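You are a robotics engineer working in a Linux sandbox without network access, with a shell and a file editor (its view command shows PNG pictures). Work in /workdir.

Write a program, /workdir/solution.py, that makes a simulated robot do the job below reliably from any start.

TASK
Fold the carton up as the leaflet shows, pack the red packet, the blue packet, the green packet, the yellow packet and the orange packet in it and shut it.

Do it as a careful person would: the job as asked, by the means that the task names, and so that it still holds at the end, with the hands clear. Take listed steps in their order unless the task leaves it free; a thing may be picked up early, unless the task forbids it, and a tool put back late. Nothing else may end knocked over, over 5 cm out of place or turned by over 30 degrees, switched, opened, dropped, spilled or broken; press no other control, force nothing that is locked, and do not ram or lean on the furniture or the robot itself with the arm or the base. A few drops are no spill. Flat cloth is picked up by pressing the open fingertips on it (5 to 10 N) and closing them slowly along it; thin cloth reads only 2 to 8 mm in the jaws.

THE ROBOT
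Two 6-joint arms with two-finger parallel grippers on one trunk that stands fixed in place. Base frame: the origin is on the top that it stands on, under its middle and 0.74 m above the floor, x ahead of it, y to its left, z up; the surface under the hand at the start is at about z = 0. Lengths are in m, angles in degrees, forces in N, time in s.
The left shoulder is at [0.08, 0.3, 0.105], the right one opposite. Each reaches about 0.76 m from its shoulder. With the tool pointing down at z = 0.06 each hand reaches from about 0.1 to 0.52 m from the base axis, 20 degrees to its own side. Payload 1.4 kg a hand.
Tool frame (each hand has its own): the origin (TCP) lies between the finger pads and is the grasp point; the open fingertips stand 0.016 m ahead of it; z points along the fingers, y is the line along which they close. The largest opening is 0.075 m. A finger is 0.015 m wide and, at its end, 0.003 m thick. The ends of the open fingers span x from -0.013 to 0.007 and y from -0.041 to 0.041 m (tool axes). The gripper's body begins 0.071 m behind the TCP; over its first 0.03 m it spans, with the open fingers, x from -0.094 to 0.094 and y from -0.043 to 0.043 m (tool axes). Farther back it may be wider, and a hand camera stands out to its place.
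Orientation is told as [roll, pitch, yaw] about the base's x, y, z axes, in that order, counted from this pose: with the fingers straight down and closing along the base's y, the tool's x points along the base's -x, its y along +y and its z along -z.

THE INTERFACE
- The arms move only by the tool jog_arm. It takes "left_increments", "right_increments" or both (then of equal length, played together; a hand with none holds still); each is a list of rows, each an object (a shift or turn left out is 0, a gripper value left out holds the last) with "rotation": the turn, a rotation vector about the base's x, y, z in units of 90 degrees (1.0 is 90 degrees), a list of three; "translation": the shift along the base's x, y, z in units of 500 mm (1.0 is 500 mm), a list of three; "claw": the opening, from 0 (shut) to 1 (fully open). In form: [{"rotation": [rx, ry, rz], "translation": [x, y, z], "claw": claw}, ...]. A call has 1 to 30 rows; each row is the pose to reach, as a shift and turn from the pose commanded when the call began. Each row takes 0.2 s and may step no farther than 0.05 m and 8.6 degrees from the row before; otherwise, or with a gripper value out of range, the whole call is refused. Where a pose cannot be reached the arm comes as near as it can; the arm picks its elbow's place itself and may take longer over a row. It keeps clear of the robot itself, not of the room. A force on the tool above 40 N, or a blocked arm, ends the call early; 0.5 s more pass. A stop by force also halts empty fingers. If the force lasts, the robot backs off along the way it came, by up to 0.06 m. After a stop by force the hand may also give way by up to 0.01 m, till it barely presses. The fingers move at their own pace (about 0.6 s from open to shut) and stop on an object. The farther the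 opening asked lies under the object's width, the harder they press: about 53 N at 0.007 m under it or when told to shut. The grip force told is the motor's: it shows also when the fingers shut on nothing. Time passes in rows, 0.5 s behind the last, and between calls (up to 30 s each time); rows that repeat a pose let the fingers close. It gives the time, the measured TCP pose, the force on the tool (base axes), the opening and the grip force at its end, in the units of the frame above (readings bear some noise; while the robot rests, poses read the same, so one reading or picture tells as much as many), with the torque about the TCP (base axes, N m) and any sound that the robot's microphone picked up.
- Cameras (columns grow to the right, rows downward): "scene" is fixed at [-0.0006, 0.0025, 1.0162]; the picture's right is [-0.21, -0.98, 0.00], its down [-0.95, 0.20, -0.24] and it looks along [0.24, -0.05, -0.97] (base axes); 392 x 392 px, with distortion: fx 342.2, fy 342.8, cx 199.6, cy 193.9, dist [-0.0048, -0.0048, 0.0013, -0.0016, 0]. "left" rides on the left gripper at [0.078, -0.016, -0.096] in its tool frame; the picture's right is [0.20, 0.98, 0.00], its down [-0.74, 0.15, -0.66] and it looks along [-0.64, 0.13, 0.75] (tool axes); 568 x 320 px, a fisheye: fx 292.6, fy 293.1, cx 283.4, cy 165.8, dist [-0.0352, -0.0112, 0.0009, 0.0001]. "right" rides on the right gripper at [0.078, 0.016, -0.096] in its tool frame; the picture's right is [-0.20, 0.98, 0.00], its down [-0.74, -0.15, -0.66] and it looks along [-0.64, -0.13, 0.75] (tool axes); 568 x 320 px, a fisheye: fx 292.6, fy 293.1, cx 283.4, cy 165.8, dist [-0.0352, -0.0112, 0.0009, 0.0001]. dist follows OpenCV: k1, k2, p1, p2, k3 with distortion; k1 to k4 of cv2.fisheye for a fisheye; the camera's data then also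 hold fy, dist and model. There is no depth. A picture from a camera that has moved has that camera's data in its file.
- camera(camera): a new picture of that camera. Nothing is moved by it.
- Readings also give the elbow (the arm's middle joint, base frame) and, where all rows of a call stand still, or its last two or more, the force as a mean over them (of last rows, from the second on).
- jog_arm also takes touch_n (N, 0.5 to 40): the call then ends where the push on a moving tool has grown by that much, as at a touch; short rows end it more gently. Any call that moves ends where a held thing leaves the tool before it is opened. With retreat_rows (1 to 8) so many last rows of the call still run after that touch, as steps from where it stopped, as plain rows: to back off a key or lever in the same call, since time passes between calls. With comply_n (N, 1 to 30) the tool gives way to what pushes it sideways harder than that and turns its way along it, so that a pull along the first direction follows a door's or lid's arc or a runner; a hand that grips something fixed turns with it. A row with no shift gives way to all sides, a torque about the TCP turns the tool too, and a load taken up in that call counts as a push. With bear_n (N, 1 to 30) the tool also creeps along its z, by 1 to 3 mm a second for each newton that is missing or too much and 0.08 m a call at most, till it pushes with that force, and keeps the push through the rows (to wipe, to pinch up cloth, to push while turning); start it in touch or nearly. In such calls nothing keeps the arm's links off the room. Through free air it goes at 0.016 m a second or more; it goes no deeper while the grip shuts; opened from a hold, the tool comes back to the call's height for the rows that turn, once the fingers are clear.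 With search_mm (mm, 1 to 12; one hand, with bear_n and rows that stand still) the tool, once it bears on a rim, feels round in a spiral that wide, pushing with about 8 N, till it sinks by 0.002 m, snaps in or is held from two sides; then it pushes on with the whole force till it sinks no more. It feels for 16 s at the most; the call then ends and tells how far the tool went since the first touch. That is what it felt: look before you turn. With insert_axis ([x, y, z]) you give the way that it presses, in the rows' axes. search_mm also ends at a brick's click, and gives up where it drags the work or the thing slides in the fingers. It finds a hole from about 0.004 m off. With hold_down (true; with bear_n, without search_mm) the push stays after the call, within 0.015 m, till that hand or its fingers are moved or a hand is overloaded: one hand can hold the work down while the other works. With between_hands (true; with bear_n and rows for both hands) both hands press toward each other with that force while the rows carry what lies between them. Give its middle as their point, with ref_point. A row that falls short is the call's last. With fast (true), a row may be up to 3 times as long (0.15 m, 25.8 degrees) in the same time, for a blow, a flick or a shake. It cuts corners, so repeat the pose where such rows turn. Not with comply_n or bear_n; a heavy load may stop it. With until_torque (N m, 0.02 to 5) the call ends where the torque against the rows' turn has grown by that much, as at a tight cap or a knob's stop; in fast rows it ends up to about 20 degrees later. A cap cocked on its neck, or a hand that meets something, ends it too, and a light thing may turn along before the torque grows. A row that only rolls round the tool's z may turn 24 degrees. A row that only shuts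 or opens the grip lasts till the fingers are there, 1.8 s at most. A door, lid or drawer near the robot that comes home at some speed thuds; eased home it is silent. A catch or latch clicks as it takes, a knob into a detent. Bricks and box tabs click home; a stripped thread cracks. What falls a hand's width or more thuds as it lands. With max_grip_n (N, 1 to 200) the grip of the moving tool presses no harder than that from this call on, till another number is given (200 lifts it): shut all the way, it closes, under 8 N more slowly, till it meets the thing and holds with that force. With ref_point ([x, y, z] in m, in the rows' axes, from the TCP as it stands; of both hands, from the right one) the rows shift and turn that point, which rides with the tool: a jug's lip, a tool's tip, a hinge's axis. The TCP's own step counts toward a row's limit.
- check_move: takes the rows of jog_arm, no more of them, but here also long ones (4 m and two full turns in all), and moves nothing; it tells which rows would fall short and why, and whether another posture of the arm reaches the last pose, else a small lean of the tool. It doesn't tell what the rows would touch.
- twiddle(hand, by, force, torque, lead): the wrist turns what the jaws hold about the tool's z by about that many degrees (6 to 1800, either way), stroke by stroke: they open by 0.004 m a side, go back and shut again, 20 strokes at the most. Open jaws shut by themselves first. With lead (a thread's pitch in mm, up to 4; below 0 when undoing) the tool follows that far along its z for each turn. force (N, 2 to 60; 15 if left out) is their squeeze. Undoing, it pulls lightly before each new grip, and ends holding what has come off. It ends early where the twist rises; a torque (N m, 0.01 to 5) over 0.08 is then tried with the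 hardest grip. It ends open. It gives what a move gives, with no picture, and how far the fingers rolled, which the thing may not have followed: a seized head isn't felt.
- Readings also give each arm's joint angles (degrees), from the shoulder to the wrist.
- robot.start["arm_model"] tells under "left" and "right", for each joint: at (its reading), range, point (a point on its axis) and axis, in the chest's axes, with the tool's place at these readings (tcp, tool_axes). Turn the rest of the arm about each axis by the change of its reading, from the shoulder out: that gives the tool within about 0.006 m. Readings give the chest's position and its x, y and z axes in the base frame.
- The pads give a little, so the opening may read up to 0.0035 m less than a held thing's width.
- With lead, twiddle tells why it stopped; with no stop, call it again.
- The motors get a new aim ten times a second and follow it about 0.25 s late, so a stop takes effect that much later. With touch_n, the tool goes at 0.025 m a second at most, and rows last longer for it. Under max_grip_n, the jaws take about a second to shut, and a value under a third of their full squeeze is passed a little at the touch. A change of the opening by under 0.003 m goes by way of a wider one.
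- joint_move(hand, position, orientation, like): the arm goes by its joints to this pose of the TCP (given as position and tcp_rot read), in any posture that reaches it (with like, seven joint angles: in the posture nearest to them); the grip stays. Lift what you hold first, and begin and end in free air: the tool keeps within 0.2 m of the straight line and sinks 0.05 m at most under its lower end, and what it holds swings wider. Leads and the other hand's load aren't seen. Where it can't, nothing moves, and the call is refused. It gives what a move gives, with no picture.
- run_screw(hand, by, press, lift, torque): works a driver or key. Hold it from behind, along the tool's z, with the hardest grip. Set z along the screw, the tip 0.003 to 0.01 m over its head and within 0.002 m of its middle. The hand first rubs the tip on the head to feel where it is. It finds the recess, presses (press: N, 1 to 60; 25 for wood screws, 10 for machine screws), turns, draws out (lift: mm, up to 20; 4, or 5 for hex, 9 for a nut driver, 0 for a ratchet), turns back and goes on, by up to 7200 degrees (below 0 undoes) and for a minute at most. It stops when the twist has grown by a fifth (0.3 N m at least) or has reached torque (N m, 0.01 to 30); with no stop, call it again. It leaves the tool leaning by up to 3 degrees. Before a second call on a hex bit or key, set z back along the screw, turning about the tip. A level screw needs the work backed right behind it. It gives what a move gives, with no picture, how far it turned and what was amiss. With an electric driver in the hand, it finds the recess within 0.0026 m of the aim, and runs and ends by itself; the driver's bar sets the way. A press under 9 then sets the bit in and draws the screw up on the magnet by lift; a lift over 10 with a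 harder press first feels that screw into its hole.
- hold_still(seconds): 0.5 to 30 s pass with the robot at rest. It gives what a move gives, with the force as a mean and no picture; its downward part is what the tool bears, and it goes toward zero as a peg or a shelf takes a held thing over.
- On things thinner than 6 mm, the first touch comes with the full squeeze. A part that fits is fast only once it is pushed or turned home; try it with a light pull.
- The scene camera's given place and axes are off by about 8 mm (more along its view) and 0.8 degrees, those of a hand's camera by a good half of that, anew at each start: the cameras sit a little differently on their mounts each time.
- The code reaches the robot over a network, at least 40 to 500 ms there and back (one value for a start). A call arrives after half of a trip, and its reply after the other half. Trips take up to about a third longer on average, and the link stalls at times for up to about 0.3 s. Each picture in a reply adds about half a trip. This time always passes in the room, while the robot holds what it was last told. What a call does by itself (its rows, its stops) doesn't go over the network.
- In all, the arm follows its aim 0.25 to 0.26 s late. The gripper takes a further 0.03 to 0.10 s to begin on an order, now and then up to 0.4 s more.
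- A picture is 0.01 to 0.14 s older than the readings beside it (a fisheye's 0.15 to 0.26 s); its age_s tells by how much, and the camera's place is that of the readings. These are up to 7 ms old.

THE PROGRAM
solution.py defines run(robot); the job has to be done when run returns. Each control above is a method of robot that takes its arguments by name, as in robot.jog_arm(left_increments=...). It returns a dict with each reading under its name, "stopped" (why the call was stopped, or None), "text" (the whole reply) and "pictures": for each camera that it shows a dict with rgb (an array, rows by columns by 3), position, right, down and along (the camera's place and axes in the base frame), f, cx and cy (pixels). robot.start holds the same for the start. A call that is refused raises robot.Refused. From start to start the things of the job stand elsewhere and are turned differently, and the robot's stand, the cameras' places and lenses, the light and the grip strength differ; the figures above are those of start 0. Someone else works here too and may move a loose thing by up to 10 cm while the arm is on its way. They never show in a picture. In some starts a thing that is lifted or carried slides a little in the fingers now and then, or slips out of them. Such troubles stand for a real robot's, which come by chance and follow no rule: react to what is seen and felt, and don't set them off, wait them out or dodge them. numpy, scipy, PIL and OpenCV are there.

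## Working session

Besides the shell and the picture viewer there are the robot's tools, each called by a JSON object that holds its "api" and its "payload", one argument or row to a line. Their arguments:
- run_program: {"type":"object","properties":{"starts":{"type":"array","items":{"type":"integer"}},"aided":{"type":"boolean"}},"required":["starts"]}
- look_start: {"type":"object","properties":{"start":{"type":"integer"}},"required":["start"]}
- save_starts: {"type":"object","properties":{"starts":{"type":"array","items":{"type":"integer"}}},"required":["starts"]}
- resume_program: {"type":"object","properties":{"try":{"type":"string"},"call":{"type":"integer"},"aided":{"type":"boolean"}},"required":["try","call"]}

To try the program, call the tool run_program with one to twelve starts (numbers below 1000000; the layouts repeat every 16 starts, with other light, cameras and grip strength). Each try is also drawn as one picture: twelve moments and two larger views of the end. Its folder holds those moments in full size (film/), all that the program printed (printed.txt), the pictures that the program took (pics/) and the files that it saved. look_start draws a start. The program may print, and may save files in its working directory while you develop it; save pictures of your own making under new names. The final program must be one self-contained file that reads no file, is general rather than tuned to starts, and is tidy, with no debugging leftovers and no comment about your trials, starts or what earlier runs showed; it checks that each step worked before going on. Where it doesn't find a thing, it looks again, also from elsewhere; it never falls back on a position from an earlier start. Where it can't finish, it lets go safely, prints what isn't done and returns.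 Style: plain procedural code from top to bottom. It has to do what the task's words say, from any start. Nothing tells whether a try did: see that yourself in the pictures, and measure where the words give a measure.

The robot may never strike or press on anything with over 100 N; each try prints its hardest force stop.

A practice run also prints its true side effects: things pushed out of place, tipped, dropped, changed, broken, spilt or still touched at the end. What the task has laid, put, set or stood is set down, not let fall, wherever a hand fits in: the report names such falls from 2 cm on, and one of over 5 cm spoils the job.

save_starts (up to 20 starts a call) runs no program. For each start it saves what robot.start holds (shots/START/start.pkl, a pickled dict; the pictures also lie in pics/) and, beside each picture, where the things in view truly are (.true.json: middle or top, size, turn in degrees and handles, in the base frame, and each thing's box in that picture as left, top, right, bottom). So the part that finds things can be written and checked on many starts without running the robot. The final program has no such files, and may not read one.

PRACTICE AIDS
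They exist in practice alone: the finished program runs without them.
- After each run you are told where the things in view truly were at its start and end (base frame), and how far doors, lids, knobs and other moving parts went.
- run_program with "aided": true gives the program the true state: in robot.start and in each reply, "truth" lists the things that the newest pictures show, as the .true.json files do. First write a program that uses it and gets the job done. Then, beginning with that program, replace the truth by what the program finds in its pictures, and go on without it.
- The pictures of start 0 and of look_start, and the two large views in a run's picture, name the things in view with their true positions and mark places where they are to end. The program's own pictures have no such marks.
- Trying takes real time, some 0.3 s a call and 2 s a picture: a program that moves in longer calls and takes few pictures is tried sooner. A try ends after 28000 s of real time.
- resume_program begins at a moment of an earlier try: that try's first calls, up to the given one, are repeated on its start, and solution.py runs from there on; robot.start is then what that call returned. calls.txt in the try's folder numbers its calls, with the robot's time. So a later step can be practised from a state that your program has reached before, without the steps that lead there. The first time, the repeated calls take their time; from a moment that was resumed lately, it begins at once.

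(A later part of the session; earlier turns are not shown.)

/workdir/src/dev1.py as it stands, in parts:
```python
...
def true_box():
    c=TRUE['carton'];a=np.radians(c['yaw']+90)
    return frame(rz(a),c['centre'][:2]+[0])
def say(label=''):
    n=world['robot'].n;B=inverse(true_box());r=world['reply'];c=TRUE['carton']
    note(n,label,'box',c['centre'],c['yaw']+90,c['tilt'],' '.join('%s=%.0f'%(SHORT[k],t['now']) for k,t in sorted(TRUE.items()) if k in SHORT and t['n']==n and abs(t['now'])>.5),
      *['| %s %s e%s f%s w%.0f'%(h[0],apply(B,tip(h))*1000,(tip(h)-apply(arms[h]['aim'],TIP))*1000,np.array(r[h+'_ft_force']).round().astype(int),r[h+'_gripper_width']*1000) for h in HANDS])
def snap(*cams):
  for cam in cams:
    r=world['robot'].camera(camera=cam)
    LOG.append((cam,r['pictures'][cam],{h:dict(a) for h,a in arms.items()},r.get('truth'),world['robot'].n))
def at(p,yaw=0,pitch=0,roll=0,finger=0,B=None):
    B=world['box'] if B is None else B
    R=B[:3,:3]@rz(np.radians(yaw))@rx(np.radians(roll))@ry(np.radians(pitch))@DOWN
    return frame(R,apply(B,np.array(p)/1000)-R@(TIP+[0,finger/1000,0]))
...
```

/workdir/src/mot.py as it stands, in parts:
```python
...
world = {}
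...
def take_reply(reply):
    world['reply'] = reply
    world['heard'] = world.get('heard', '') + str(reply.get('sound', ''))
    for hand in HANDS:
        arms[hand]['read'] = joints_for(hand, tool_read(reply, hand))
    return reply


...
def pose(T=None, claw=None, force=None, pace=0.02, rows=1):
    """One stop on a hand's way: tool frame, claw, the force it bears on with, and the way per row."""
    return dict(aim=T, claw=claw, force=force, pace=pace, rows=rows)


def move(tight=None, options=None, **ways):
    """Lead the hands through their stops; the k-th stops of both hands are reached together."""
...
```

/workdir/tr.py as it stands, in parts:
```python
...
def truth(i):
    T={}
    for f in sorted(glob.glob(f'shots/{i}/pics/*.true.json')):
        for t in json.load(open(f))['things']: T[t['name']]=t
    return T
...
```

```bash
cd /workdir && cat src/dev1.py src/off0.py src/e4.py src/cam.py last.sh mont.py dev.py tr.py
```

```text
import pickle, time
np.set_printoptions(precision=1,suppress=True,linewidth=170)
LOG=[]; TRUE={}; NOTES=open('notes.txt','w')
def note(*w): print(*w,file=NOTES,flush=True)
class Spy:
    def __init__(s,r): s.r=r; s.Refused=r.Refused; s.start=r.start; s.n=0
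    def __getattr__(s,name):
        def call(**kw):
            r=getattr(s.r,name)(**kw); s.n+=1
            for t in r.get('truth',[]): TRUE[t['name'].replace('carton ','')]=dict(t,n=s.n)
            for l in r['text'].split('\n'):
                if not l.startswith(('left_','right_','chest','clock','taken')) and 'joints allow' not in l: note('   !',s.n,name,l)
            return r
        return call
SHORT={'left side':'LS','right side':'RS','left front ear':'LF','right front ear':'RF','left back ear':'LB','right back ear':'RB','front wall':'F','wall top':'T','inner wall':'I','back wall':'B','lid':'L','lid flap':'P','left lid wing':'LW','right lid wing':'RW'}
def true_box():
    c=TRUE['carton'];a=np.radians(c['yaw']+90)
    return frame(rz(a),c['centre'][:2]+[0])
def say(label=''):
    n=world['robot'].n;B=inverse(true_box());r=world['reply'];c=TRUE['carton']
    note(n,label,'box',c['centre'],c['yaw']+90,c['tilt'],' '.join('%s=%.0f'%(SHORT[k],t['now']) for k,t in sorted(TRUE.items()) if k in SHORT and t['n']==n and abs(t['now'])>.5),
      *['| %s %s e%s f%s w%.0f'%(h[0],apply(B,tip(h))*1000,(tip(h)-apply(arms[h]['aim'],TIP))*1000,np.array(r[h+'_ft_force']).round().astype(int),r[h+'_gripper_width']*1000) for h in HANDS])
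def snap(*cams):
  for cam in cams:
    r=world['robot'].camera(camera=cam)
    LOG.append((cam,r['pictures'][cam],{h:dict(a) for h,a in arms.items()},r.get('truth'),world['robot'].n))
def at(p,yaw=0,pitch=0,roll=0,finger=0,B=None):
    B=world['box'] if B is None else B
    R=B[:3,:3]@rz(np.radians(yaw))@rx(np.radians(roll))@ry(np.radians(pitch))@DOWN
    return frame(R,apply(B,np.array(p)/1000)-R@(TIP+[0,finger/1000,0]))
def run(robot):
    world['robot']=Spy(robot); take_reply(robot.start if 'clock' in robot.start else robot.hold_still(seconds=0.5))
    for t in robot.start.get('truth',[]): TRUE[t['name'].replace('carton ','')]=dict(t,n=0)
    for h in HANDS:
        a=arms[h];a.update(offset=np.radians(OFF[h]),sent=a['read'],way=np.zeros(6),force=np.zeros(3),claw=min(1,max(0,world['reply'][h+'_gripper_width']/OPENING)));a['aim']=tool(h)
        if world['reply']['clock']>0: take_over(h)
    world['box']=true_box()
    try: main()
    finally: pickle.dump(LOG,open('log.pkl','wb'))
OFF={'left':[-0.47, 0.48, -0.47, 0.37, 2.69, 0.2],'right':[0.58, 0.69, -1.06, 1.02, -1.37, -0.15]}
def main():
    def hold(h,z,B=None): return at((30,SIDE[h]*115,z),-SIDE[h]*80,0,B=B)
    move(right=[pose(hold('right',90),.8,pace=.04),pose(hold('right',15))],left=[pose(at((0,115,90),-55,-25),0,pace=.04),pose(at((0,115,15),-55,-25))]); say('above')
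    G=frame(np.eye(3),(0.22,-0.04,0))
    H={'left':lambda z,B=None: at((0,115,z+2),-55,-25,B=B),'right':lambda z,B=None:hold('right',z,B)}
    move(**{h:pose(H[h](3),force=(0,0,-2),rows=2) for h in HANDS}); say('pressed')
    B0=world['box']
    for s in (.33,.66,1):
        W={}
        for h in HANDS:
            d=(H[h](3,G)-H[h](3))[:3,3];f=d/np.linalg.norm(d)*1.5+(0,0,-2)
            W[h]=[pose(force=f),pose(H[h](3,blend(B0,G,s)),force=f,pace=.01)]
        move(**W); say('dragged')
    move(**{h:pose(H[h](40,G)) for h in HANDS}); say('up'); snap('scene')
    world['box']=true_box()
    sp=lambda y,z: at((0,y,z),0,0,-30,37.5)
    move(left=[pose(sp(152,40),1),pose(sp(152,10))],right=pose(at((30,-60,12),60,-25),0)); say('above')
    settle(HANDS,.001); say('settled')
    move(left=pose(sp(152,1.5),force=(0,0,-1),rows=2),right=pose(at((30,-60,5),60,-25),force=(0,0,-12),rows=2)); say('down'); snap('left','right')
    move(left=pose(sp(141.5,1.5),force=(0,-4,-1),rows=4)); say('in'); snap('left')
    for a in (10,20,35,50):
        c,s=np.cos(np.radians(a)),np.sin(np.radians(a))
        move(left=pose(sp(96.5+45*c,1.5+45*s),force=(0,-3*c,-3*s+.5),rows=3)); say('arc %d'%a)
    snap('left','right')
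    move(left=pose(sp(160,30),rows=3)); say('off')
    take_reply(world['robot'].hold_still(seconds=5)); say('still')


# ---------------------------------------------------------------- cameras
def camera_frame(picture):
    R = np.array([picture['right'], picture['down'], picture['along']], float).T
    u, _, vt = np.linalg.svd(R)
    return frame(u @ vt, picture['position'])


def project(picture, points):
    """Pixels of points that are given in the camera's own frame."""
    x, y, z = np.moveaxis(np.asarray(points, float), -1, 0)
    k = picture['dist']
    if picture['model'] == 'fisheye':
        r = np.hypot(x, y) + 1e-12
        t = np.minimum(np.arctan2(r, z), 1.5)
        t2 = t * t
        s = t * (1 + t2 * (k[0] + t2 * (k[1] + t2 * (k[2] + t2 * k[3])))) / r
        u, v = x * s, y * s
    else:
        x, y = x / np.maximum(z, 1e-3), y / np.maximum(z, 1e-3)
        r2 = np.minimum(x * x + y * y, 2.0)
        s = 1 + r2 * (k[0] + r2 * (k[1] + r2 * k[4]))
        u = x * s + 2 * k[2] * x * y + k[3] * (r2 + 2 * x * x)
        v = y * s + 2 * k[3] * x * y + k[2] * (r2 + 2 * y * y)
    return np.stack([picture['cx'] + picture['f'] * u, picture['cy'] + picture['fy'] * v], -1)


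def rays(picture, pixels):
    """Unit rays, in the camera's own frame, through pixels of a hand camera."""
    pixels = np.asarray(pixels, float)
    u = (pixels[..., 0] - picture['cx']) / picture['f']
    v = (pixels[..., 1] - picture['cy']) / picture['fy']
    r, k = np.hypot(u, v) + 1e-12, picture['dist']
    t = r
    for _ in range(6):
        t2 = t * t
        t = r / (1 + t2 * (k[0] + t2 * (k[1] + t2 * (k[2] + t2 * k[3]))))
    return np.stack([u / r * np.sin(t), v / r * np.sin(t), np.cos(t)], -1)


def sample(image, pixels):
    pixels = np.asarray(pixels, np.float32)
    flat = pixels.reshape(-1, 2)
    width = 1024
    flat = np.vstack([flat, np.zeros((-len(flat) % width or width, 2), np.float32)]).reshape(-1, width, 2)
    out = cv2.remap(image, flat, None, cv2.INTER_LINEAR, borderMode=cv2.BORDER_CONSTANT)
    return out.reshape((-1,) + image.shape[2:])[:pixels.size // 2].reshape(pixels.shape[:-1] + image.shape[2:])
R=$(ls -dt runs/* | head -1); echo $R; cat $R/notes.txt; tail -n 8 $R/printed.txt
python3 mont.py ${1:-3} ${2:-1} 1 $(ls $R/pics/*.png | grep -v /000_)
import sys,cv2,numpy as np,glob
def mont(files,out,cols=2,scale=1.0,flip=False):
    ims=[]
    for f in files:
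        im=cv2.imread(f) if isinstance(f,str) else f
        if flip and im.shape[1]==568: im=im[::-1,::-1].copy()
        im=cv2.resize(im,None,fx=scale,fy=scale,interpolation=cv2.INTER_CUBIC if scale>1 else cv2.INTER_AREA)
        if isinstance(f,str): cv2.putText(im,f.split('/')[-1][:-4],(4,14),0,0.5,(0,255,255),1)
        ims.append(im)
    H=max(i.shape[0] for i in ims);W=max(i.shape[1] for i in ims)
    ims=[np.pad(i,((0,H-i.shape[0]),(0,W-i.shape[1]),(0,0))) for i in ims]
    while len(ims)%cols: ims.append(ims[0]*0)
    cv2.imwrite(out,np.vstack([np.hstack(ims[i:i+cols]) for i in range(0,len(ims),cols)]))
if __name__=='__main__':
    mont(sys.argv[4:],'v/m.png',int(sys.argv[1]),float(sys.argv[2]),int(sys.argv[3]))
import pickle,sys,os,glob,json
for f in ('kin','cam'): exec(open(f'/workdir/src/{f}.py').read())
from mont import mont
np.set_printoptions(precision=2,suppress=True,linewidth=170)
def rect(pic,C,s=2.5,z=0.003,xr=(-0.2,0.3),yr=(-0.17,0.17)):
    X,Y=np.meshgrid(np.arange(xr[0],xr[1],0.001/s),np.arange(yr[1],yr[0],-0.001/s))
    P=np.stack([X,Y,X*0+z],-1)
    return sample(np.ascontiguousarray(pic['rgb'][...,::-1]),project(pic,apply(inverse(C),P)))
import json,glob,numpy as np
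def truth(i):
    T={}
    for f in sorted(glob.glob(f'shots/{i}/pics/*.true.json')):
        for t in json.load(open(f))['things']: T[t['name']]=t
    return T
if __name__=='__main__':
  names={}
  for i in range(16):
    T=truth(i)
    c=T.get('carton')
    print(i,c and (c['centre'],c['size'],c['yaw']), T.get('carton inside'))
    for n in T:
        if 'packet' in n or 'board' in n: print('    ',n,T[n]['centre'],T[n]['size'],T[n]['yaw'])
        names.setdefault(n,[]).append(i)
  for n in names: print(n,names[n])
```

```bash
cd /workdir && cat runs/007_start0/notes.txt; cat runs/007_start0/calls.txt | cut -c1-150; ls runs/007_start0 runs/007_start0/film runs/007_start0/pics; python3 -c "
import json
from tr import truth
T=truth(0)
for k,v in T.items(): print(v)
"
```

```text
1 above box [0.17, -0.045, 0.002] -29.0 0  | l [ -2.2 115.1  14.3] e[-1.9  1.1 -0.7] f[0 1 3] w0 | r [  26.6 -117.1   13.5] e[-4.  -0.2 -1.5] f[ 0 -1  1] w60
2 pressed box [0.17, -0.045, 0.002] -29.0 0  | l [ -5.  115.    7.1] e[-4.4  2.4  2.1] f[-2  1  9] w0 | r [  27.2 -116.4    5.4] e[-3.1  0.1  2.4] f[-1  1 10] w60
3 dragged box [0.183, -0.046, 0.002] -23.0 0  | l [ -5.5 117.5   7.7] e[-0.9 -0.8  2.7] f[ 3 -2  5] w0 | r [  34.4 -113.7    6. ] e[-6.3 -2.3  3. ] f[-6 -3  4] w60
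4 dragged box [0.198, -0.044, 0.002] -16.0 0  | l [ -6.4 116.9   7.8] e[ 1.4 -1.5  2.8] f[ 3 -2  4] w0 | r [  38.  -113.8    5.5] e[-9.7 -3.7  2.5] f[-6 -3  5] w60
5 dragged box [0.214, -0.042, 0.002] -9.0 0  | l [ -8.6 116.6   8.2] e[ 3.7 -0.5  3.2] f[ 2 -2  4] w0 | r [  45.3 -113.3    5.3] e[-9.  -6.   2.3] f[-5 -2  5] w60
6 up box [0.214, -0.042, 0.002] -9.0 0  | l [ -8.  115.5  45.1] e[ 4.2 -1.6  3.1] f[ 1  1 -2] w0 | r [  53.1 -102.4   42.4] e[0.4 3.5 2.4] f[ 0  0 -2] w60
8 above box [0.214, -0.042, 0.002] -9.0 0  | l [ -0.9 120.   26.7] e[-0.8  0.6 -2.1] f[ 0 -1  2] w75 | r [ 28.6 -60.5  12.5] e[-1.5 -0.3  0.5] f[3 1 0] w0
11 settled box [0.214, -0.042, 0.002] -9.0 0  | l [ -2.3 119.2  30. ] e[-2.4 -0.   1.2] f[ 1  0 -2] w75 | r [ 30.4 -60.   13.6] e[ 0.4 -0.   1.6] f[ 0  2 -3] w0
12 down box [0.214, -0.042, 0.002] -9.0 0  | l [ -3.  119.7  20.3] e[-2.9  0.6  0.1] f[0 3 8] w75 | r [ 25.7 -65.7   5.7] e[-5.2 -4.9  0.7] f[-2 -1 22] w0
15 in box [0.214, -0.042, 0.002] -9.0 0  | l [  4.4 106.9  21.2] e[ 4.  -2.8  1. ] f[-2  6  1] w75 | r [ 25.7 -65.7   5.6] e[-5.2 -4.9  0.6] f[-2 -2 22] w0
17 arc 10 box [0.214, -0.042, 0.002] -9.0 0  | l [  7.5 104.3  29.9] e[ 6.7 -5.2  1.8] f[ 0  0 -2] w75 | r [ 25.7 -65.8   5.6] e[-5.2 -5.   0.6] f[-1 -2 23] w0
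18 arc 20 box [0.214, -0.042, 0.002] -9.0 0  | l [  6.9 102.2  37.4] e[ 6.2 -5.1  1.7] f[ 1  1 -2] w75 | r [ 25.7 -65.8   5.4] e[-5.2 -5.   0.4] f[-2  0 22] w0
19 arc 35 box [0.214, -0.042, 0.002] -9.0 0  | l [ 5.4 96.2 46.4] e[ 4.6 -5.5  0.3] f[ 0  2 -3] w75 | r [ 25.7 -65.7   5.4] e[-5.2 -4.9  0.4] f[-2 -3 23] w0
20 arc 50 box [0.214, -0.042, 0.002] -9.0 0  | l [ 2.2 89.8 54. ] e[ 1.7 -3.4 -0.8] f[ 2 -1 -3] w75 | r [ 25.7 -65.7   5.5] e[-5.2 -4.9  0.5] f[-1 -2 22] w0
23 off box [0.214, -0.042, 0.002] -9.0 0  | l [ -1.7 127.8  48.3] e[-1.6  0.5 -0.5] f[ 3 -2 -1] w75 | r [ 25.7 -65.7   5.4] e[-5.2 -4.9  0.4] f[-1  0 22] w0
24 still box [0.214, -0.042, 0.002] -9.0 0  | l [ -2.3 128.2  48.1] e[-2.1  1.  -0.6] f[ 2 -2 -1] w75 | r [ 25.6 -65.6   5.2] e[-5.2 -4.9  0.2] f[-3 -2 24] w0
1 4.6 s jog_arm
2 6.0 s jog_arm
3 8.1 s jog_arm
4 10.1 s jog_arm
5 12.1 s jog_arm
6 13.6 s jog_arm
7 13.9 s camera
8 17.3 s jog_arm
9 18.4 s jog_arm
10 19.4 s jog_arm
11 20.5 s jog_arm
12 21.9 s jog_arm
13 22.2 s camera
14 22.7 s camera
15 24.7 s jog_arm
16 25.1 s camera
17 26.8 s jog_arm
18 28.4 s jog_arm
19 30.1 s jog_arm
20 31.7 s jog_arm
21 32.0 s camera
22 32.5 s camera
23 34.3 s jog_arm
24 40.1 s hold_still
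runs/007_start0:
calls.txt
film
film.png
log.pkl
notes.txt
pics
printed.txt
solution.py

runs/007_start0/film:
00_0s.png
01_6s.png
02_6s.png
03_12s.png
04_14s.png
05_19s.png
06_19s.png
07_25s.png
08_30s.png
09_40s.png
10_40s.png
11_40s.png

runs/007_start0/pics:
000_left.json
000_left.png
000_right.json
000_right.png
000_scene.json
000_scene.png
009_scene.json
009_scene.png
016_left.json
016_left.png
017_right.json
017_right.png
020_left.json
020_left.png
026_left.json
026_left.png
027_right.json
027_right.png
{'name': 'carton', 'centre': [0.17, -0.045, 0.002], 'size': [0.193, 0.133, 0.003], 'yaw': -119.0, 'tilt': 0, 'foot_top_z': [0.0, 0.003], 'box': [166, 191, 241, 251]}
{'name': 'red packet', 'centre': [0.272, 0.208, 0.019], 'size': [0.082, 0.027, 0.02], 'yaw': 167.0, 'tilt': 0, 'foot_top_z': [0.009, 0.029], 'box': [107, 189, 120, 217]}
{'name': 'carton inside', 'top': [0.172, -0.046, 0.003], 'size': [0.166, 0.096], 'yaw': -119.0}
{'name': 'blue packet', 'centre': [0.343, 0.248, 0.018], 'size': [0.078, 0.026, 0.018], 'yaw': 167.0, 'tilt': 0, 'foot_top_z': [0.009, 0.027], 'box': [91, 170, 104, 196]}
{'name': 'green packet', 'centre': [0.297, 0.315, 0.019], 'size': [0.086, 0.028, 0.02], 'yaw': 167.0, 'tilt': 0, 'foot_top_z': [0.009, 0.029], 'box': [70, 187, 85, 217]}
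{'name': 'yellow packet', 'centre': [0.265, -0.42, 0.018], 'size': [0.07, 0.024, 0.018], 'yaw': 93.0, 'tilt': 0, 'foot_top_z': [0.009, 0.027]}
{'name': 'orange packet', 'centre': [0.343, -0.375, 0.018], 'size': [0.074, 0.024, 0.017], 'yaw': 93.0, 'tilt': 0, 'foot_top_z': [0.009, 0.026], 'box': [282, 141, 298, 153]}
{'name': 'left order board', 'centre': [0.314, 0.255, 0.005], 'size': [0.17, 0.22, 0.009], 'yaw': 77.0, 'tilt': 0, 'foot_top_z': [0.0, 0.009], 'box': [66, 159, 129, 231]}
{'name': 'carton lid flap', 'centre': [0.391, -0.169, 0.002], 'handles': [[0.4, -0.174, 0.002]], 'moves': 'turns', 'axis': [-0.49, -0.87, 0.0], 'pivot': [0.375, -0.16, 0.002], 'now': 0.0, 'shut_open': [90.0, 0.0], 'box': [200, 133, 252, 158]}
{'name': 'right order board', 'centre': [0.304, -0.398, 0.005], 'size': [0.17, 0.22, 0.009], 'yaw': 3.0, 'tilt': 0, 'foot_top_z': [0.0, 0.009], 'box': [263, 131, 347, 192]}
{'name': 'carton right lid wing', 'centre': [0.271, -0.226, 0.002], 'handles': [[0.274, -0.242, 0.002]], 'moves': 'turns', 'axis': [-0.87, 0.49, 0.0], 'pivot': [0.277, -0.21, 0.002], 'now': 0.0, 'shut_open': [90.0, 0.0], 'box': [244, 161, 263, 193]}
{'name': 'carton lid', 'centre': [0.322, -0.13, 0.002], 'moves': 'turns', 'axis': [-0.49, -0.87, 0.0], 'pivot': [0.268, -0.1, 0.002], 'now': -0.0, 'shut_open': [90.0, 0.0], 'box': [186, 142, 254, 195]}
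{'name': 'carton right back ear', 'centre': [0.19, -0.192, 0.002], 'handles': [[0.208, -0.198, 0.002]], 'moves': 'turns', 'axis': [-0.49, -0.87, 0.0], 'pivot': [0.167, -0.181, 0.002], 'now': 0.0, 'shut_open': [90.0, 0.0], 'box': [241, 195, 256, 214]}
{'name': 'carton back wall', 'centre': [0.248, -0.089, 0.002], 'moves': 'turns', 'axis': [-0.49, -0.87, 0.0], 'pivot': [0.228, -0.078, 0.002], 'now': -0.0, 'shut_open': [90.0, 0.0], 'box': [180, 177, 245, 210]}
{'name': 'carton left lid wing', 'centre': [0.377, -0.036, 0.002], 'handles': [[0.392, -0.031, 0.002]], 'moves': 'turns', 'axis': [0.87, -0.49, 0.0], 'pivot': [0.366, -0.05, 0.002], 'now': 0.0, 'shut_open': [90.0, 0.0], 'box': [180, 144, 197, 175]}
{'name': 'orange t-shirt', 'centre': [0.411, 0.579, 0.035], 'corners': [[0.297, 0.603, 0.007], [0.375, 0.482, 0.021], [0.523, 0.57, 0.053], [0.385, 0.678, 0.017]], 'top_z': 0.101, 'own_corners': [[0.383, 0.545, 0.006], [0.394, 0.603, 0.005], [0.379, 0.665, 0.005], [0.448, 0.531, 0.005]], 'lies_open': 0.2, 'neck': [0.427, 0.635, 0.026], 'box': [-1, 151, 6, 179]}
```

View /workdir/start0/pics/000_scene.png

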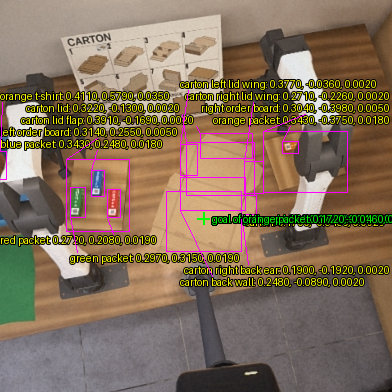

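```bash
cd /workdir && python3 -c "
import numpy as np
from tr import truth
from collections import defaultdict
H=defaultdict(list)
for i in range(16):
    T=truth(i)
    if 'carton' not in T: continue
    c=T['carton'];a=np.radians(c['yaw']+90);R=np.array([[np.cos(a),-np.sin(a),0],[np.sin(a),np.cos(a),0],[0,0,1]]);o=np.array(c['centre'][:2]+[0])
    for k,v in T.items():
        if 'moves' in v:
            H[k].append(np.r_[(np.array(v['pivot'])-o)@R,(np.array(v['handles'][0])-o)@R if 'handles' in v else [np.nan]*3])
for k in H: print(k,len(H[k]),(np.mean(H[k],0)*1000).round(1))
"; python3 mont.py 2 1.3 1 runs/007_start0/pics/016_left.png runs/007_start0/pics/020_left.png runs/007_start0/pics/017_right.png runs/007_start0/film/07_25s.png
```

```text
carton lid flap 12 [ 2.347e+02 -1.000e-01  2.000e+00  2.637e+02  0.000e+00  2.000e+00]
carton right lid wing 15 [ 173.3  -91.9    2.   186.2 -121.2    2. ]
carton lid 14 [111.7  -0.2   2.    nan   nan   nan]
carton right back ear 14 [  63.1 -119.8    2.   107.6 -114.8    2. ]
carton back wall 6 [66.8  0.1  2.   nan  nan  nan]
carton left lid wing 14 [173.6  91.6   2.  186.6 120.6   2. ]
carton right side 7 [  0.1 -96.5   2.    nan   nan   nan]
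carton left back ear 11 [ 63.3 119.9   2.  107.6 109.9   2. ]
carton right front ear 2 [ -62.9 -119.8    2.  -113.9 -114.7    2. ]
carton left side 3 [-0.1 96.8  2.   nan  nan  nan]
carton left front ear 1 [ -64.5  119.8    2.  -115.   109.1    2. ]
```

View /workdir/v/m.png

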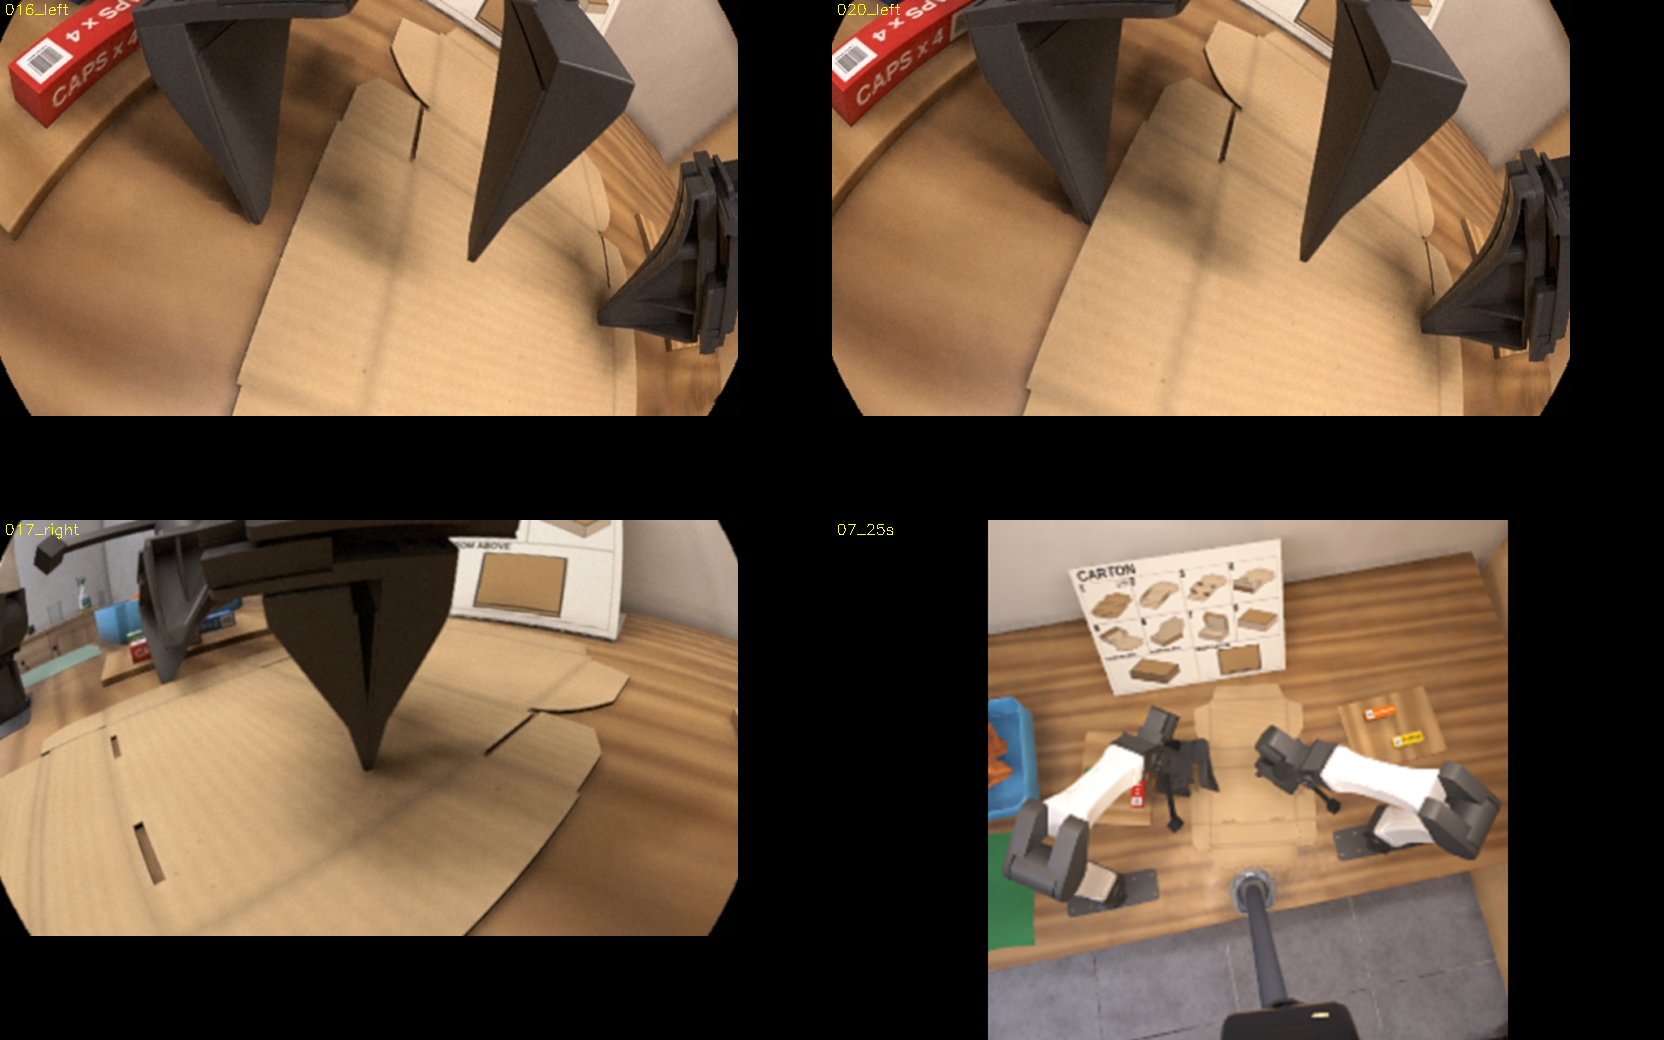

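```bash
cd /workdir && cat > src/e5.py <<'EOF'
def main():
    take_reply(world['robot'].hold_still(seconds=.5)); world['box']=true_box()
    move(right=pose(at((26,-66,5),60,-25),force=(0,0,-12),rows=2),left=pose(at((0,152,20),0,0,-30,37.5)))
    for roll,push,rows in ((-8,6,1),(-8,12,3),(-50,8,2)):
        sp=lambda y,z: at((0,y,z),0,0,roll,37.5)
        move(left=[pose(sp(152,20),1),pose(sp(150,1),force=(0,0,-1),rows=2),pose(sp(141.5,1),force=(0,-1,-2),rows=2),pose(force=(0,-push,-2),rows=2)]); say('in %d %d'%(roll,push))
        for a in (5,12,25):
            c,s=np.cos(np.radians(a)),np.sin(np.radians(a))
            move(left=pose(sp(96.5+45*c,1.5+45*s),force=(0,-push*c,-push*s+1),rows=rows)); say('arc %d'%a)
            if TRUE['left side']['now']<1 and a>5: break
        if TRUE['left side']['now']>5: break
        move(left=[pose(sp(130,25),rows=2),pose(sp(152,25))])
    snap('left','right')
EOF
cat src/kin.py src/mot.py src/dev1.py src/off0.py src/e5.py > solution.py
```

```text
(no output)
```

{"api": "resume_program", "payload": {
  "try": "007_start0",
  "call": 12,
  "aided": true
}}

```text
start 0: the program ran to its end; ended at 35 s after 10 calls; force stops 0; side effects: spares box is still touched; spares box left side is still touched; picture: runs/008_start0/film.png
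truly, at the start (base frame, m): carton middle [0.17, -0.045, 0.002], turned -119.0 degrees; red packet middle [0.272, 0.208, 0.019], turned 167.0 degrees; carton inside top [0.172, -0.046, 0.003], turned -119.0 degrees; blue packet middle [0.343, 0.248, 0.018], turned 167.0 degrees; green packet middle [0.297, 0.315, 0.019], turned 167.0 degrees; yellow packet middle [0.265, -0.42, 0.018], turned 93.0 degrees; orange packet middle [0.343, -0.375, 0.018], turned 93.0 degrees; left order board middle [0.314, 0.255, 0.005], turned 77.0 degrees; carton lid flap middle [0.391, -0.169, 0.002], turned to 0.0 degrees (shut 90.0, open 0.0); right order board middle [0.304, -0.398, 0.005], turned 3.0 degrees; carton right lid wing middle [0.271, -0.226, 0.002], turned to 0.0 degrees (shut 90.0, open 0.0); carton lid middle [0.322, -0.13, 0.002], turned to -0.0 degrees (shut 90.0, open 0.0); carton right back ear middle [0.19, -0.192, 0.002], turned to 0.0 degrees (shut 90.0, open 0.0); carton back wall middle [0.248, -0.089, 0.002], turned to -0.0 degrees (shut 90.0, open 0.0); carton left lid wing middle [0.377, -0.036, 0.002], turned to 0.0 degrees (shut 90.0, open 0.0); orange t-shirt middle [0.411, 0.579, 0.035], its own corners (two of the hem, then the upper outer ends) [[0.383, 0.545, 0.006], [0.394, 0.603, 0.005], [0.379, 0.665, 0.005], [0.448, 0.531, 0.005]], the middle of its top edge [0.427, 0.635, 0.026], 20% lying open
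truly, at the end (base frame, m): carton middle [0.214, -0.042, 0.004], turned -99.0 degrees; red packet middle [0.272, 0.208, 0.019], turned 167.0 degrees; carton inside top [0.216, -0.042, 0.005], turned -99.0 degrees; blue packet middle [0.343, 0.248, 0.018], turned 167.0 degrees; green packet middle [0.297, 0.315, 0.019], turned 167.0 degrees; yellow packet middle [0.265, -0.42, 0.018], turned 93.0 degrees; orange packet middle [0.343, -0.375, 0.018], turned 93.0 degrees; carton left side middle [0.232, 0.075, 0.01], turned to 9.9 degrees (shut 90.0, open 0.0); carton right side middle [0.196, -0.16, 0.002], turned to 1.3 degrees (shut 90.0, open 0.0); carton right back ear middle [0.284, -0.173, 0.002], turned to 0.4 degrees (shut 90.0, open 0.0); carton left back ear middle [0.319, 0.062, 0.01], turned to 0.2 degrees (shut 90.0, open 0.0); carton back wall middle [0.302, -0.056, 0.004], turned to 0.4 degrees (shut 90.0, open 0.0); carton left front ear middle [0.141, 0.089, 0.01], turned to 0.1 degrees (shut 90.0, open 0.0); carton right front ear middle [0.105, -0.146, 0.002], turned to 0.1 degrees (shut 90.0, open 0.0); carton front wall middle [0.126, -0.029, 0.004], turned to 0.2 degrees (shut 90.0, open 0.0); carton right lid wing middle [0.372, -0.176, 0.002], turned to 0.1 degrees (shut 90.0, open 0.0)
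truly, parts that move: carton lid flap turns from 90 (shut) to 0 (open) degrees: 0 at the start, 0 to 0 on the way, 0 at the end; carton right lid wing turns from 90 (shut) to 0 (open) degrees: 0 at the start, 0 to 0.1 on the way, 0.1 at the end; carton lid turns from 90 (shut) to 0 (open) degrees: -0 at the start, -0 to -0 on the way, -0 at the end; carton right back ear turns from 90 (shut) to 0 (open) degrees: 0 at the start, 0 to 0.4 on the way, 0.4 at the end; carton back wall turns from 90 (shut) to 0 (open) degrees: -0 at the start, -0 to 0.4 on the way, 0.4 at the end; carton left lid wing turns from 90 (shut) to 0 (open) degrees: 0 at the start, 0 to 0 on the way, 0 at the end; carton left side turns from 90 (shut) to 0 (open) degrees: 0 at the start, 0 to 9.9 on the way, 9.9 at the end; carton right side turns from 90 (shut) to 0 (open) degrees: 0 at the start, 0 to 1.3 on the way, 1.3 at the end
```

```bash
cd /workdir && sh last.sh 2 1.2
```

```text
runs/008_start0
5 in -8 6 box [0.214, -0.042, 0.002] -9.0 0  | l [  2.2 100.4   6.1] e[ 1.5 -4.2 -0.2] f[-3  7  2] w75 | r [ 26.1 -65.4   7.2] e[0.2 0.5 2.2] f[ 0  1 15] w0
6 arc 5 box [0.214, -0.042, 0.002] -9.0 0 LS=4 | l [  2.4 100.   10.1] e[ 1.7 -4.5 -0.6] f[ 0  6 -4] w75 | r [ 26.1 -65.4   7.2] e[0.2 0.5 2.2] f[ 0  0 15] w0
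7 arc 12 box [0.214, -0.042, 0.002] -9.0 0 LS=7 | l [  2.5 100.   13. ] e[ 1.9 -3.7 -3.1] f[ 1  6 -6] w75 | r [ 26.1 -65.4   7.2] e[0.2 0.5 2.2] f[ 0  1 16] w0
8 arc 25 box [0.214, -0.042, 0.003] -9.0 1 LS=10 RS=1 | l [ 2.4 99.6 19.6] e[ 2.3 -0.9 -6.1] f[ 0  6 -5] w75 | r [ 26.  -65.5   7.6] e[0.1 0.5 2.6] f[ 0  1 16] w0
```

```bash
cd /workdir && cat > src/e5.py <<'EOF'
def main():
    take_reply(world['robot'].hold_still(seconds=.5)); world['box']=true_box()
    H=lambda z: at((30,-10,z),70,-45)
    move(right=[pose(at((26,-66,20),60,-25)),pose(H(20)),pose(H(5),force=(0,0,-14),rows=3)],left=pose(at((0,152,20),0,0,-30,37.5)))
    sp=lambda y,z,roll=-8: at((0,y,z),0,0,roll,37.5)
    push=6
    move(left=[pose(sp(152,20),1),pose(sp(150,1),force=(0,0,-1),rows=2),pose(sp(141.5,1),force=(0,-1,-2),rows=2),pose(force=(0,-push,-2),rows=2)]); say('in')
    for a in (12,25,40,55):
        c,s=np.cos(np.radians(a)),np.sin(np.radians(a))
        move(left=pose(sp(96.5+45*c,0+45*s),force=(0,-push*c-2*s,-push*s*.5+2*c),rows=2)); say('arc %d'%a)
    move(left=pose(sp(98,33),force=(0,-2,0),rows=3)); say('90')
    snap('left','right')
    move(left=pose(sp(150,33),rows=3)); say('off')
    for t in (2,5,20): take_reply(world['robot'].hold_still(seconds=t)); say('still')
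    snap('left','right')
EOF
cat src/kin.py src/mot.py src/dev1.py src/off0.py src/e5.py > solution.py
```

```text
(no output)
```

{"api": "resume_program", "payload": {
  "try": "007_start0",
  "call": 12,
  "aided": true
}}

```text
start 0: the program ran to its end; ended at 73 s after 20 calls; force stops 0; side effects: spares box is still touched; picture: runs/009_start0/film.png
truly, at the start (base frame, m): carton middle [0.17, -0.045, 0.002], turned -119.0 degrees; red packet middle [0.272, 0.208, 0.019], turned 167.0 degrees; carton inside top [0.172, -0.046, 0.003], turned -119.0 degrees; blue packet middle [0.343, 0.248, 0.018], turned 167.0 degrees; green packet middle [0.297, 0.315, 0.019], turned 167.0 degrees; yellow packet middle [0.265, -0.42, 0.018], turned 93.0 degrees; orange packet middle [0.343, -0.375, 0.018], turned 93.0 degrees; left order board middle [0.314, 0.255, 0.005], turned 77.0 degrees; carton lid flap middle [0.391, -0.169, 0.002], turned to 0.0 degrees (shut 90.0, open 0.0); right order board middle [0.304, -0.398, 0.005], turned 3.0 degrees; carton right lid wing middle [0.271, -0.226, 0.002], turned to 0.0 degrees (shut 90.0, open 0.0); carton lid middle [0.322, -0.13, 0.002], turned to -0.0 degrees (shut 90.0, open 0.0); carton right back ear middle [0.19, -0.192, 0.002], turned to 0.0 degrees (shut 90.0, open 0.0); carton back wall middle [0.248, -0.089, 0.002], turned to -0.0 degrees (shut 90.0, open 0.0); carton left lid wing middle [0.377, -0.036, 0.002], turned to 0.0 degrees (shut 90.0, open 0.0); orange t-shirt middle [0.411, 0.579, 0.035], its own corners (two of the hem, then the upper outer ends) [[0.383, 0.545, 0.006], [0.394, 0.603, 0.005], [0.379, 0.665, 0.005], [0.448, 0.531, 0.005]], the middle of its top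 edge [0.427, 0.635, 0.026], 20% lying open
truly, at the end (base frame, m): carton middle [0.22, -0.036, 0.002], turned -98.0 degrees; red packet middle [0.272, 0.208, 0.019], turned 167.0 degrees; carton inside top [0.222, -0.036, 0.003], turned -98.0 degrees; blue packet middle [0.343, 0.248, 0.018], turned 167.0 degrees; green packet middle [0.297, 0.315, 0.019], turned 167.0 degrees; yellow packet middle [0.265, -0.42, 0.018], turned 93.0 degrees; orange packet middle [0.343, -0.375, 0.018], turned 93.0 degrees; carton left side middle [0.237, 0.082, 0.002], turned to 0.0 degrees (shut 90.0, open 0.0); carton back wall middle [0.308, -0.048, 0.002], turned to 0.0 degrees (shut 90.0, open 0.0); carton right side middle [0.203, -0.154, 0.002], turned to 0.2 degrees (shut 90.0, open 0.0); carton left back ear middle [0.325, 0.069, 0.002], turned to 0.2 degrees (shut 90.0, open 0.0); carton left front ear middle [0.146, 0.095, 0.002], turned to 0.1 degrees (shut 90.0, open 0.0); carton right back ear middle [0.291, -0.166, 0.002], turned to 0.4 degrees (shut 90.0, open 0.0); carton front wall middle [0.132, -0.023, 0.002], turned to 0.1 degrees (shut 90.0, open 0.0); carton right front ear middle [0.112, -0.14, 0.002], turned to 0.1 degrees (shut 90.0, open 0.0); carton wall top middle [0.106, -0.019, 0.002], turned to -0.0 degrees (shut 90.0, open 0.0)
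truly, parts that move: carton lid flap turns from 90 (shut) to 0 (open) degrees: 0 at the start, 0 to 0 on the way, 0 at the end; carton right lid wing turns from 90 (shut) to 0 (open) degrees: 0 at the start, 0 to 0 on the way, 0 at the end; carton lid turns from 90 (shut) to 0 (open) degrees: -0 at the start, -0 to -0 on the way, -0 at the end; carton right back ear turns from 90 (shut) to 0 (open) degrees: 0 at the start, 0 to 0.4 on the way, 0.4 at the end; carton back wall turns from 90 (shut) to 0 (open) degrees: -0 at the start, -0 to 0.1 on the way, 0 at the end; carton left lid wing turns from 90 (shut) to 0 (open) degrees: 0 at the start, 0 to 0 on the way, 0 at the end; carton left side turns from 90 (shut) to 0 (open) degrees: 0.1 at the start, 0 to 8.1 on the way, 0 at the end; carton right side turns from 90 (shut) to 0 (open) degrees: 0.2 at the start, 0.2 to 0.2 on the way, 0.2 at the end
```

```bash
cd /workdir && sh last.sh 2 1.2
```

```text
runs/009_start0
   ! 4 jog_arm right hand out of reach, approached as far as the arm can: row 8 (row 8: the arm would meet the robot's body; short by 0.005 m and 1.0 degrees)
7 in box [0.219, -0.033, 0.002] -8.0 0  | l [-1.9 99.6  4.8] e[ 0.6  4.8 -1.4] f[-2 10  2] w75 | r [ 26.2 -23.8  10.6] e[0.4 0.1 0.3] f[-1 -3  5] w0
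8 arc 12 box [0.22, -0.035, 0.002] -8.0 0 LS=8 | l [-2.4 99.5 12.4] e[ 1.3  3.7 -2.2] f[ 1  7 -4] w75 | r [ 25.8 -22.1  10.5] e[ 1.3 -0.1  0.2] f[-1 -4  4] w0
9 arc 25 box [0.22, -0.036, 0.002] -8.0 0  | l [11.4 65.2 35.1] e[ 10.7 -29.9  10.9] f[ 1  1 -2] w75 | r [ 26.3 -21.5  10.8] e[ 1.8 -0.7  0.5] f[ 0 -2  2] w0
10 arc 40 box [0.22, -0.036, 0.002] -8.0 0  | l [13.1 55.8 43.9] e[ 12.  -33.2   9.8] f[-1  1 -2] w75 | r [ 26.2 -21.5  10.8] e[ 1.7 -0.6  0.5] f[ 0 -2  2] w0
11 arc 55 box [0.22, -0.036, 0.002] -8.0 0  | l [ 7.8 50.3 46.7] e[  7.4 -29.4   4.6] f[-3  4 -1] w75 | r [ 26.2 -21.5  10.8] e[ 1.7 -0.6  0.5] f[ 1 -2  2] w0
12 90 box [0.22, -0.036, 0.002] -8.0 0  | l [ 6.4 45.3 45.1] e[  9.1 -10.1   6.9] f[-2  8  2] w75 | r [ 26.1 -21.6  10.7] e[ 1.6 -0.7  0.4] f[ 0 -3  1] w0
15 off box [0.22, -0.036, 0.002] -8.0 0  | l [  3.1 101.1  35.3] e[ 5.5 -5.8 -3. ] f[ 2 -3  0] w75 | r [ 26.1 -21.5  10.8] e[ 1.6 -0.6  0.5] f[ 0 -2  3] w0
16 still box [0.22, -0.036, 0.002] -8.0 0  | l [  2.9 101.4  35.3] e[ 5.3 -5.5 -3. ] f[ 3 -3  0] w75 | r [ 26.2 -21.4  10.8] e[ 1.7 -0.5  0.5] f[ 0 -2  3] w0
17 still box [0.22, -0.036, 0.002] -8.0 0  | l [  2.5 101.8  35.1] e[ 5.  -5.  -3.2] f[ 1 -3  0] w75 | r [ 26.1 -21.3  10.8] e[ 1.6 -0.4  0.5] f[-1 -2  2] w0
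18 still box [0.22, -0.036, 0.002] -8.0 0  | l [  1.6 102.6  35.2] e[ 4.2 -4.1 -3.1] f[ 1 -1  0] w75 | r [ 26.  -21.1  10.8] e[ 1.6 -0.2  0.5] f[-1  0  2] w0
```

```bash
cd /workdir && cat > src/e5.py <<'EOF'
def main():
    take_reply(world['robot'].hold_still(seconds=.5)); world['box']=true_box()
    H=lambda z: at((40,-20,z),55,-28)
    assert move(right=[pose(at((26,-66,20),60,-25)),pose(H(20)),pose(H(5),force=(0,0,-16),rows=3)],left=pose(at((0,152,20),0,0,-30,37.5)))
    def sp(y,z,roll=-8,pitch=8):
        T=at((0,y,z),0,pitch,roll,37.5); T[:3,3]+=T[:3,0]*0.006
        return T
    push=6
    assert move(left=[pose(sp(152,20),1),pose(sp(150,1),force=(0,0,-1),rows=2),pose(sp(141.5,1),force=(0,-1,-2),rows=2),pose(force=(0,-push,-2),rows=2)]); say('in')
    assert move(left=pose(sp(141,7,-8,-30),force=(0,-push,0),rows=4)); say('rocked'); snap('right')
    assert move(left=pose(sp(141,9,-30,-30),force=(0,-push,0),rows=4)); say('rolled'); snap('right')
    push=3
    for a in (25,45,65):
        c,s=np.cos(np.radians(a)),np.sin(np.radians(a))
        assert move(left=pose(sp(96.5+45*c,0+45*s,-30,-30),force=(0,-push*c-2*s,-push*s*.5+2*c),rows=2)); say('arc %d'%a)
        assert TRUE['left side']['now']>5
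    assert move(left=pose(sp(98,35,-10,-20),force=(0,-2,0),rows=3)); say('90')
    snap('left','right')
    move(left=pose(sp(150,35,-10,-20),rows=3)); say('off')
    for t in (2,5,20): take_reply(world['robot'].hold_still(seconds=t)); say('still')
    snap('left','right')
EOF
cat src/kin.py src/mot.py src/dev1.py src/off0.py src/e5.py > solution.py
```

```text
(no output)
```

{"api": "resume_program", "payload": {
  "try": "007_start0",
  "call": 12,
  "aided": true
}}

```text
start 0: the program crashed; ended at 43 s after 14 calls; force stops 0; side effects: spares box is still touched; picture: runs/010_start0/film.png
truly, at the start (base frame, m): carton middle [0.17, -0.045, 0.002], turned -119.0 degrees; red packet middle [0.272, 0.208, 0.019], turned 167.0 degrees; carton inside top [0.172, -0.046, 0.003], turned -119.0 degrees; blue packet middle [0.343, 0.248, 0.018], turned 167.0 degrees; green packet middle [0.297, 0.315, 0.019], turned 167.0 degrees; yellow packet middle [0.265, -0.42, 0.018], turned 93.0 degrees; orange packet middle [0.343, -0.375, 0.018], turned 93.0 degrees; left order board middle [0.314, 0.255, 0.005], turned 77.0 degrees; carton lid flap middle [0.391, -0.169, 0.002], turned to 0.0 degrees (shut 90.0, open 0.0); right order board middle [0.304, -0.398, 0.005], turned 3.0 degrees; carton right lid wing middle [0.271, -0.226, 0.002], turned to 0.0 degrees (shut 90.0, open 0.0); carton lid middle [0.322, -0.13, 0.002], turned to -0.0 degrees (shut 90.0, open 0.0); carton right back ear middle [0.19, -0.192, 0.002], turned to 0.0 degrees (shut 90.0, open 0.0); carton back wall middle [0.248, -0.089, 0.002], turned to -0.0 degrees (shut 90.0, open 0.0); carton left lid wing middle [0.377, -0.036, 0.002], turned to 0.0 degrees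 (shut 90.0, open 0.0); orange t-shirt middle [0.411, 0.579, 0.035], its own corners (two of the hem, then the upper outer ends) [[0.383, 0.545, 0.006], [0.394, 0.603, 0.005], [0.379, 0.665, 0.005], [0.448, 0.531, 0.005]], the middle of its top edge [0.427, 0.635, 0.026], 20% lying open
truly, at the end (base frame, m): carton middle [0.214, -0.042, 0.001], turned -98.0 degrees; red packet middle [0.272, 0.208, 0.019], turned 167.0 degrees; carton inside top [0.216, -0.042, 0.003], turned -98.0 degrees; blue packet middle [0.343, 0.248, 0.018], turned 167.0 degrees; green packet middle [0.297, 0.315, 0.019], turned 167.0 degrees; yellow packet middle [0.265, -0.42, 0.018], turned 93.0 degrees; orange packet middle [0.343, -0.375, 0.018], turned 93.0 degrees; carton left side middle [0.231, 0.076, 0.004], turned to 7.3 degrees (shut 90.0, open 0.0); carton back wall middle [0.302, -0.055, 0.001], turned to 0.1 degrees (shut 90.0, open 0.0); carton left front ear middle [0.141, 0.089, 0.004], turned to 0.1 degrees (shut 90.0, open 0.0); carton right side middle [0.196, -0.16, 0.002], turned to 0.3 degrees (shut 90.0, open 0.0); carton right back ear middle [0.284, -0.173, 0.002], turned to 0.4 degrees (shut 90.0, open 0.0); carton left back ear middle [0.319, 0.062, 0.004], turned to 0.2 degrees (shut 90.0, open 0.0); carton front wall middle [0.126, -0.029, 0.002], turned to 0.2 degrees (shut 90.0, open 0.0); carton lid middle [0.385, -0.068, 0.002], turned to -0.0 degrees (shut 90.0, open 0.0); carton right front ear middle [0.106, -0.146, 0.002], turned to 0.1 degrees (shut 90.0, open 0.0)
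truly, parts that move: carton lid flap turns from 90 (shut) to 0 (open) degrees: 0 at the start, 0 to 0 on the way, 0 at the end; carton right lid wing turns from 90 (shut) to 0 (open) degrees: 0 at the start, 0 to 0 on the way, 0 at the end; carton lid turns from 90 (shut) to 0 (open) degrees: -0 at the start, -0 to -0 on the way, -0 at the end; carton right back ear turns from 90 (shut) to 0 (open) degrees: 0 at the start, 0 to 0.4 on the way, 0.4 at the end; carton back wall turns from 90 (shut) to 0 (open) degrees: -0 at the start, -0 to 0.1 on the way, 0.1 at the end; carton left lid wing turns from 90 (shut) to 0 (open) degrees: 0 at the start, 0 to 0 on the way, 0 at the end; carton left side turns from 90 (shut) to 0 (open) degrees: 0.1 at the start, 0 to 24.7 on the way, 7.3 at the end; carton right side turns from 90 (shut) to 0 (open) degrees: 0.2 at the start, 0.2 to 0.3 on the way, 0.3 at the end
Traceback (most recent call last):
  File "solution.py", line 297, in run
    try: main()
         ~~~~^^
  File "solution.py", line 316, in main
    assert move(left=pose(sp(98,35,-10,-20),force=(0,-2,0),rows=3)); say('90')
           ~~~~^^^^^^^^^^^^^^^^^^^^^^^^^^^^^^^^^^^^^^^^^^^^^^^^^^^^
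AssertionError
```

```bash
cd /workdir && sh last.sh 2 1.2
```

```text
runs/010_start0
5 in box [0.214, -0.042, 0.002] -9.0 0  | l [ -3.5 100.5   6.4] e[ 1.8 -4.3 -0.6] f[-4  9  4] w75 | r [ 32.6 -32.1   1.1] e[ -9.2 -10.8  -3.9] f[-1 -3 27] w0
6 rocked box [0.214, -0.042, 0.002] -9.0 0 LS=1 | l [-6.4 99.  12.8] e[-1.9 -4.2  3.6] f[2 3 2] w75 | r [ 32.6 -32.1   1.1] e[ -9.2 -10.8  -3.9] f[-2 -2 26] w0
8 rolled box [0.214, -0.042, 0.001] -9.0 0 LS=2 | l [ -5.5 106.   27.7] e[-0.5 -1.   2.5] f[1 2 2] w75 | r [ 32.6 -32.1   1.1] e[ -9.2 -10.8  -3.9] f[-2 -4 28] w0
10 arc 25 box [0.214, -0.042, 0.002] -9.0 0 LS=8 | l [ -5.2 105.6  32.5] e[ 0.3  2.2 -2.6] f[ 2  4 -5] w75 | r [ 32.7 -32.1   1.1] e[ -9.1 -10.8  -3.9] f[-3 -3 27] w0
11 arc 45 box [0.214, -0.042, 0.002] -9.0 0 LS=20 | l [ -5.4 102.8  40.6] e[ 1.2  8.4 -7.4] f[ 1  7 -5] w75 | r [ 32.7 -32.1   1.1] e[ -9.1 -10.8  -3.9] f[-2 -2 27] w0
12 arc 65 box [0.214, -0.042, 0.002] -9.0 0 LS=23 | l [ -4.9 100.5  41.4] e[  3.3  18.7 -15.5] f[ 1  9 -4] w75 | r [ 32.7 -32.    1.1] e[ -9.1 -10.7  -3.9] f[-3 -4 27] w0
   ! 13 jog_arm left hand out of reach, approached as far as the arm can: row 4 (row 4: the arm would meet the other arm; short by 0.01 m and 7.0 degrees)
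  File "solution.py", line 297, in run
    try: main()
         ~~~~^^
  File "solution.py", line 316, in main
    assert move(left=pose(sp(98,35,-10,-20),force=(0,-2,0),rows=3)); say('90')
           ~~~~^^^^^^^^^^^^^^^^^^^^^^^^^^^^^^^^^^^^^^^^^^^^^^^^^^^^
AssertionError
```

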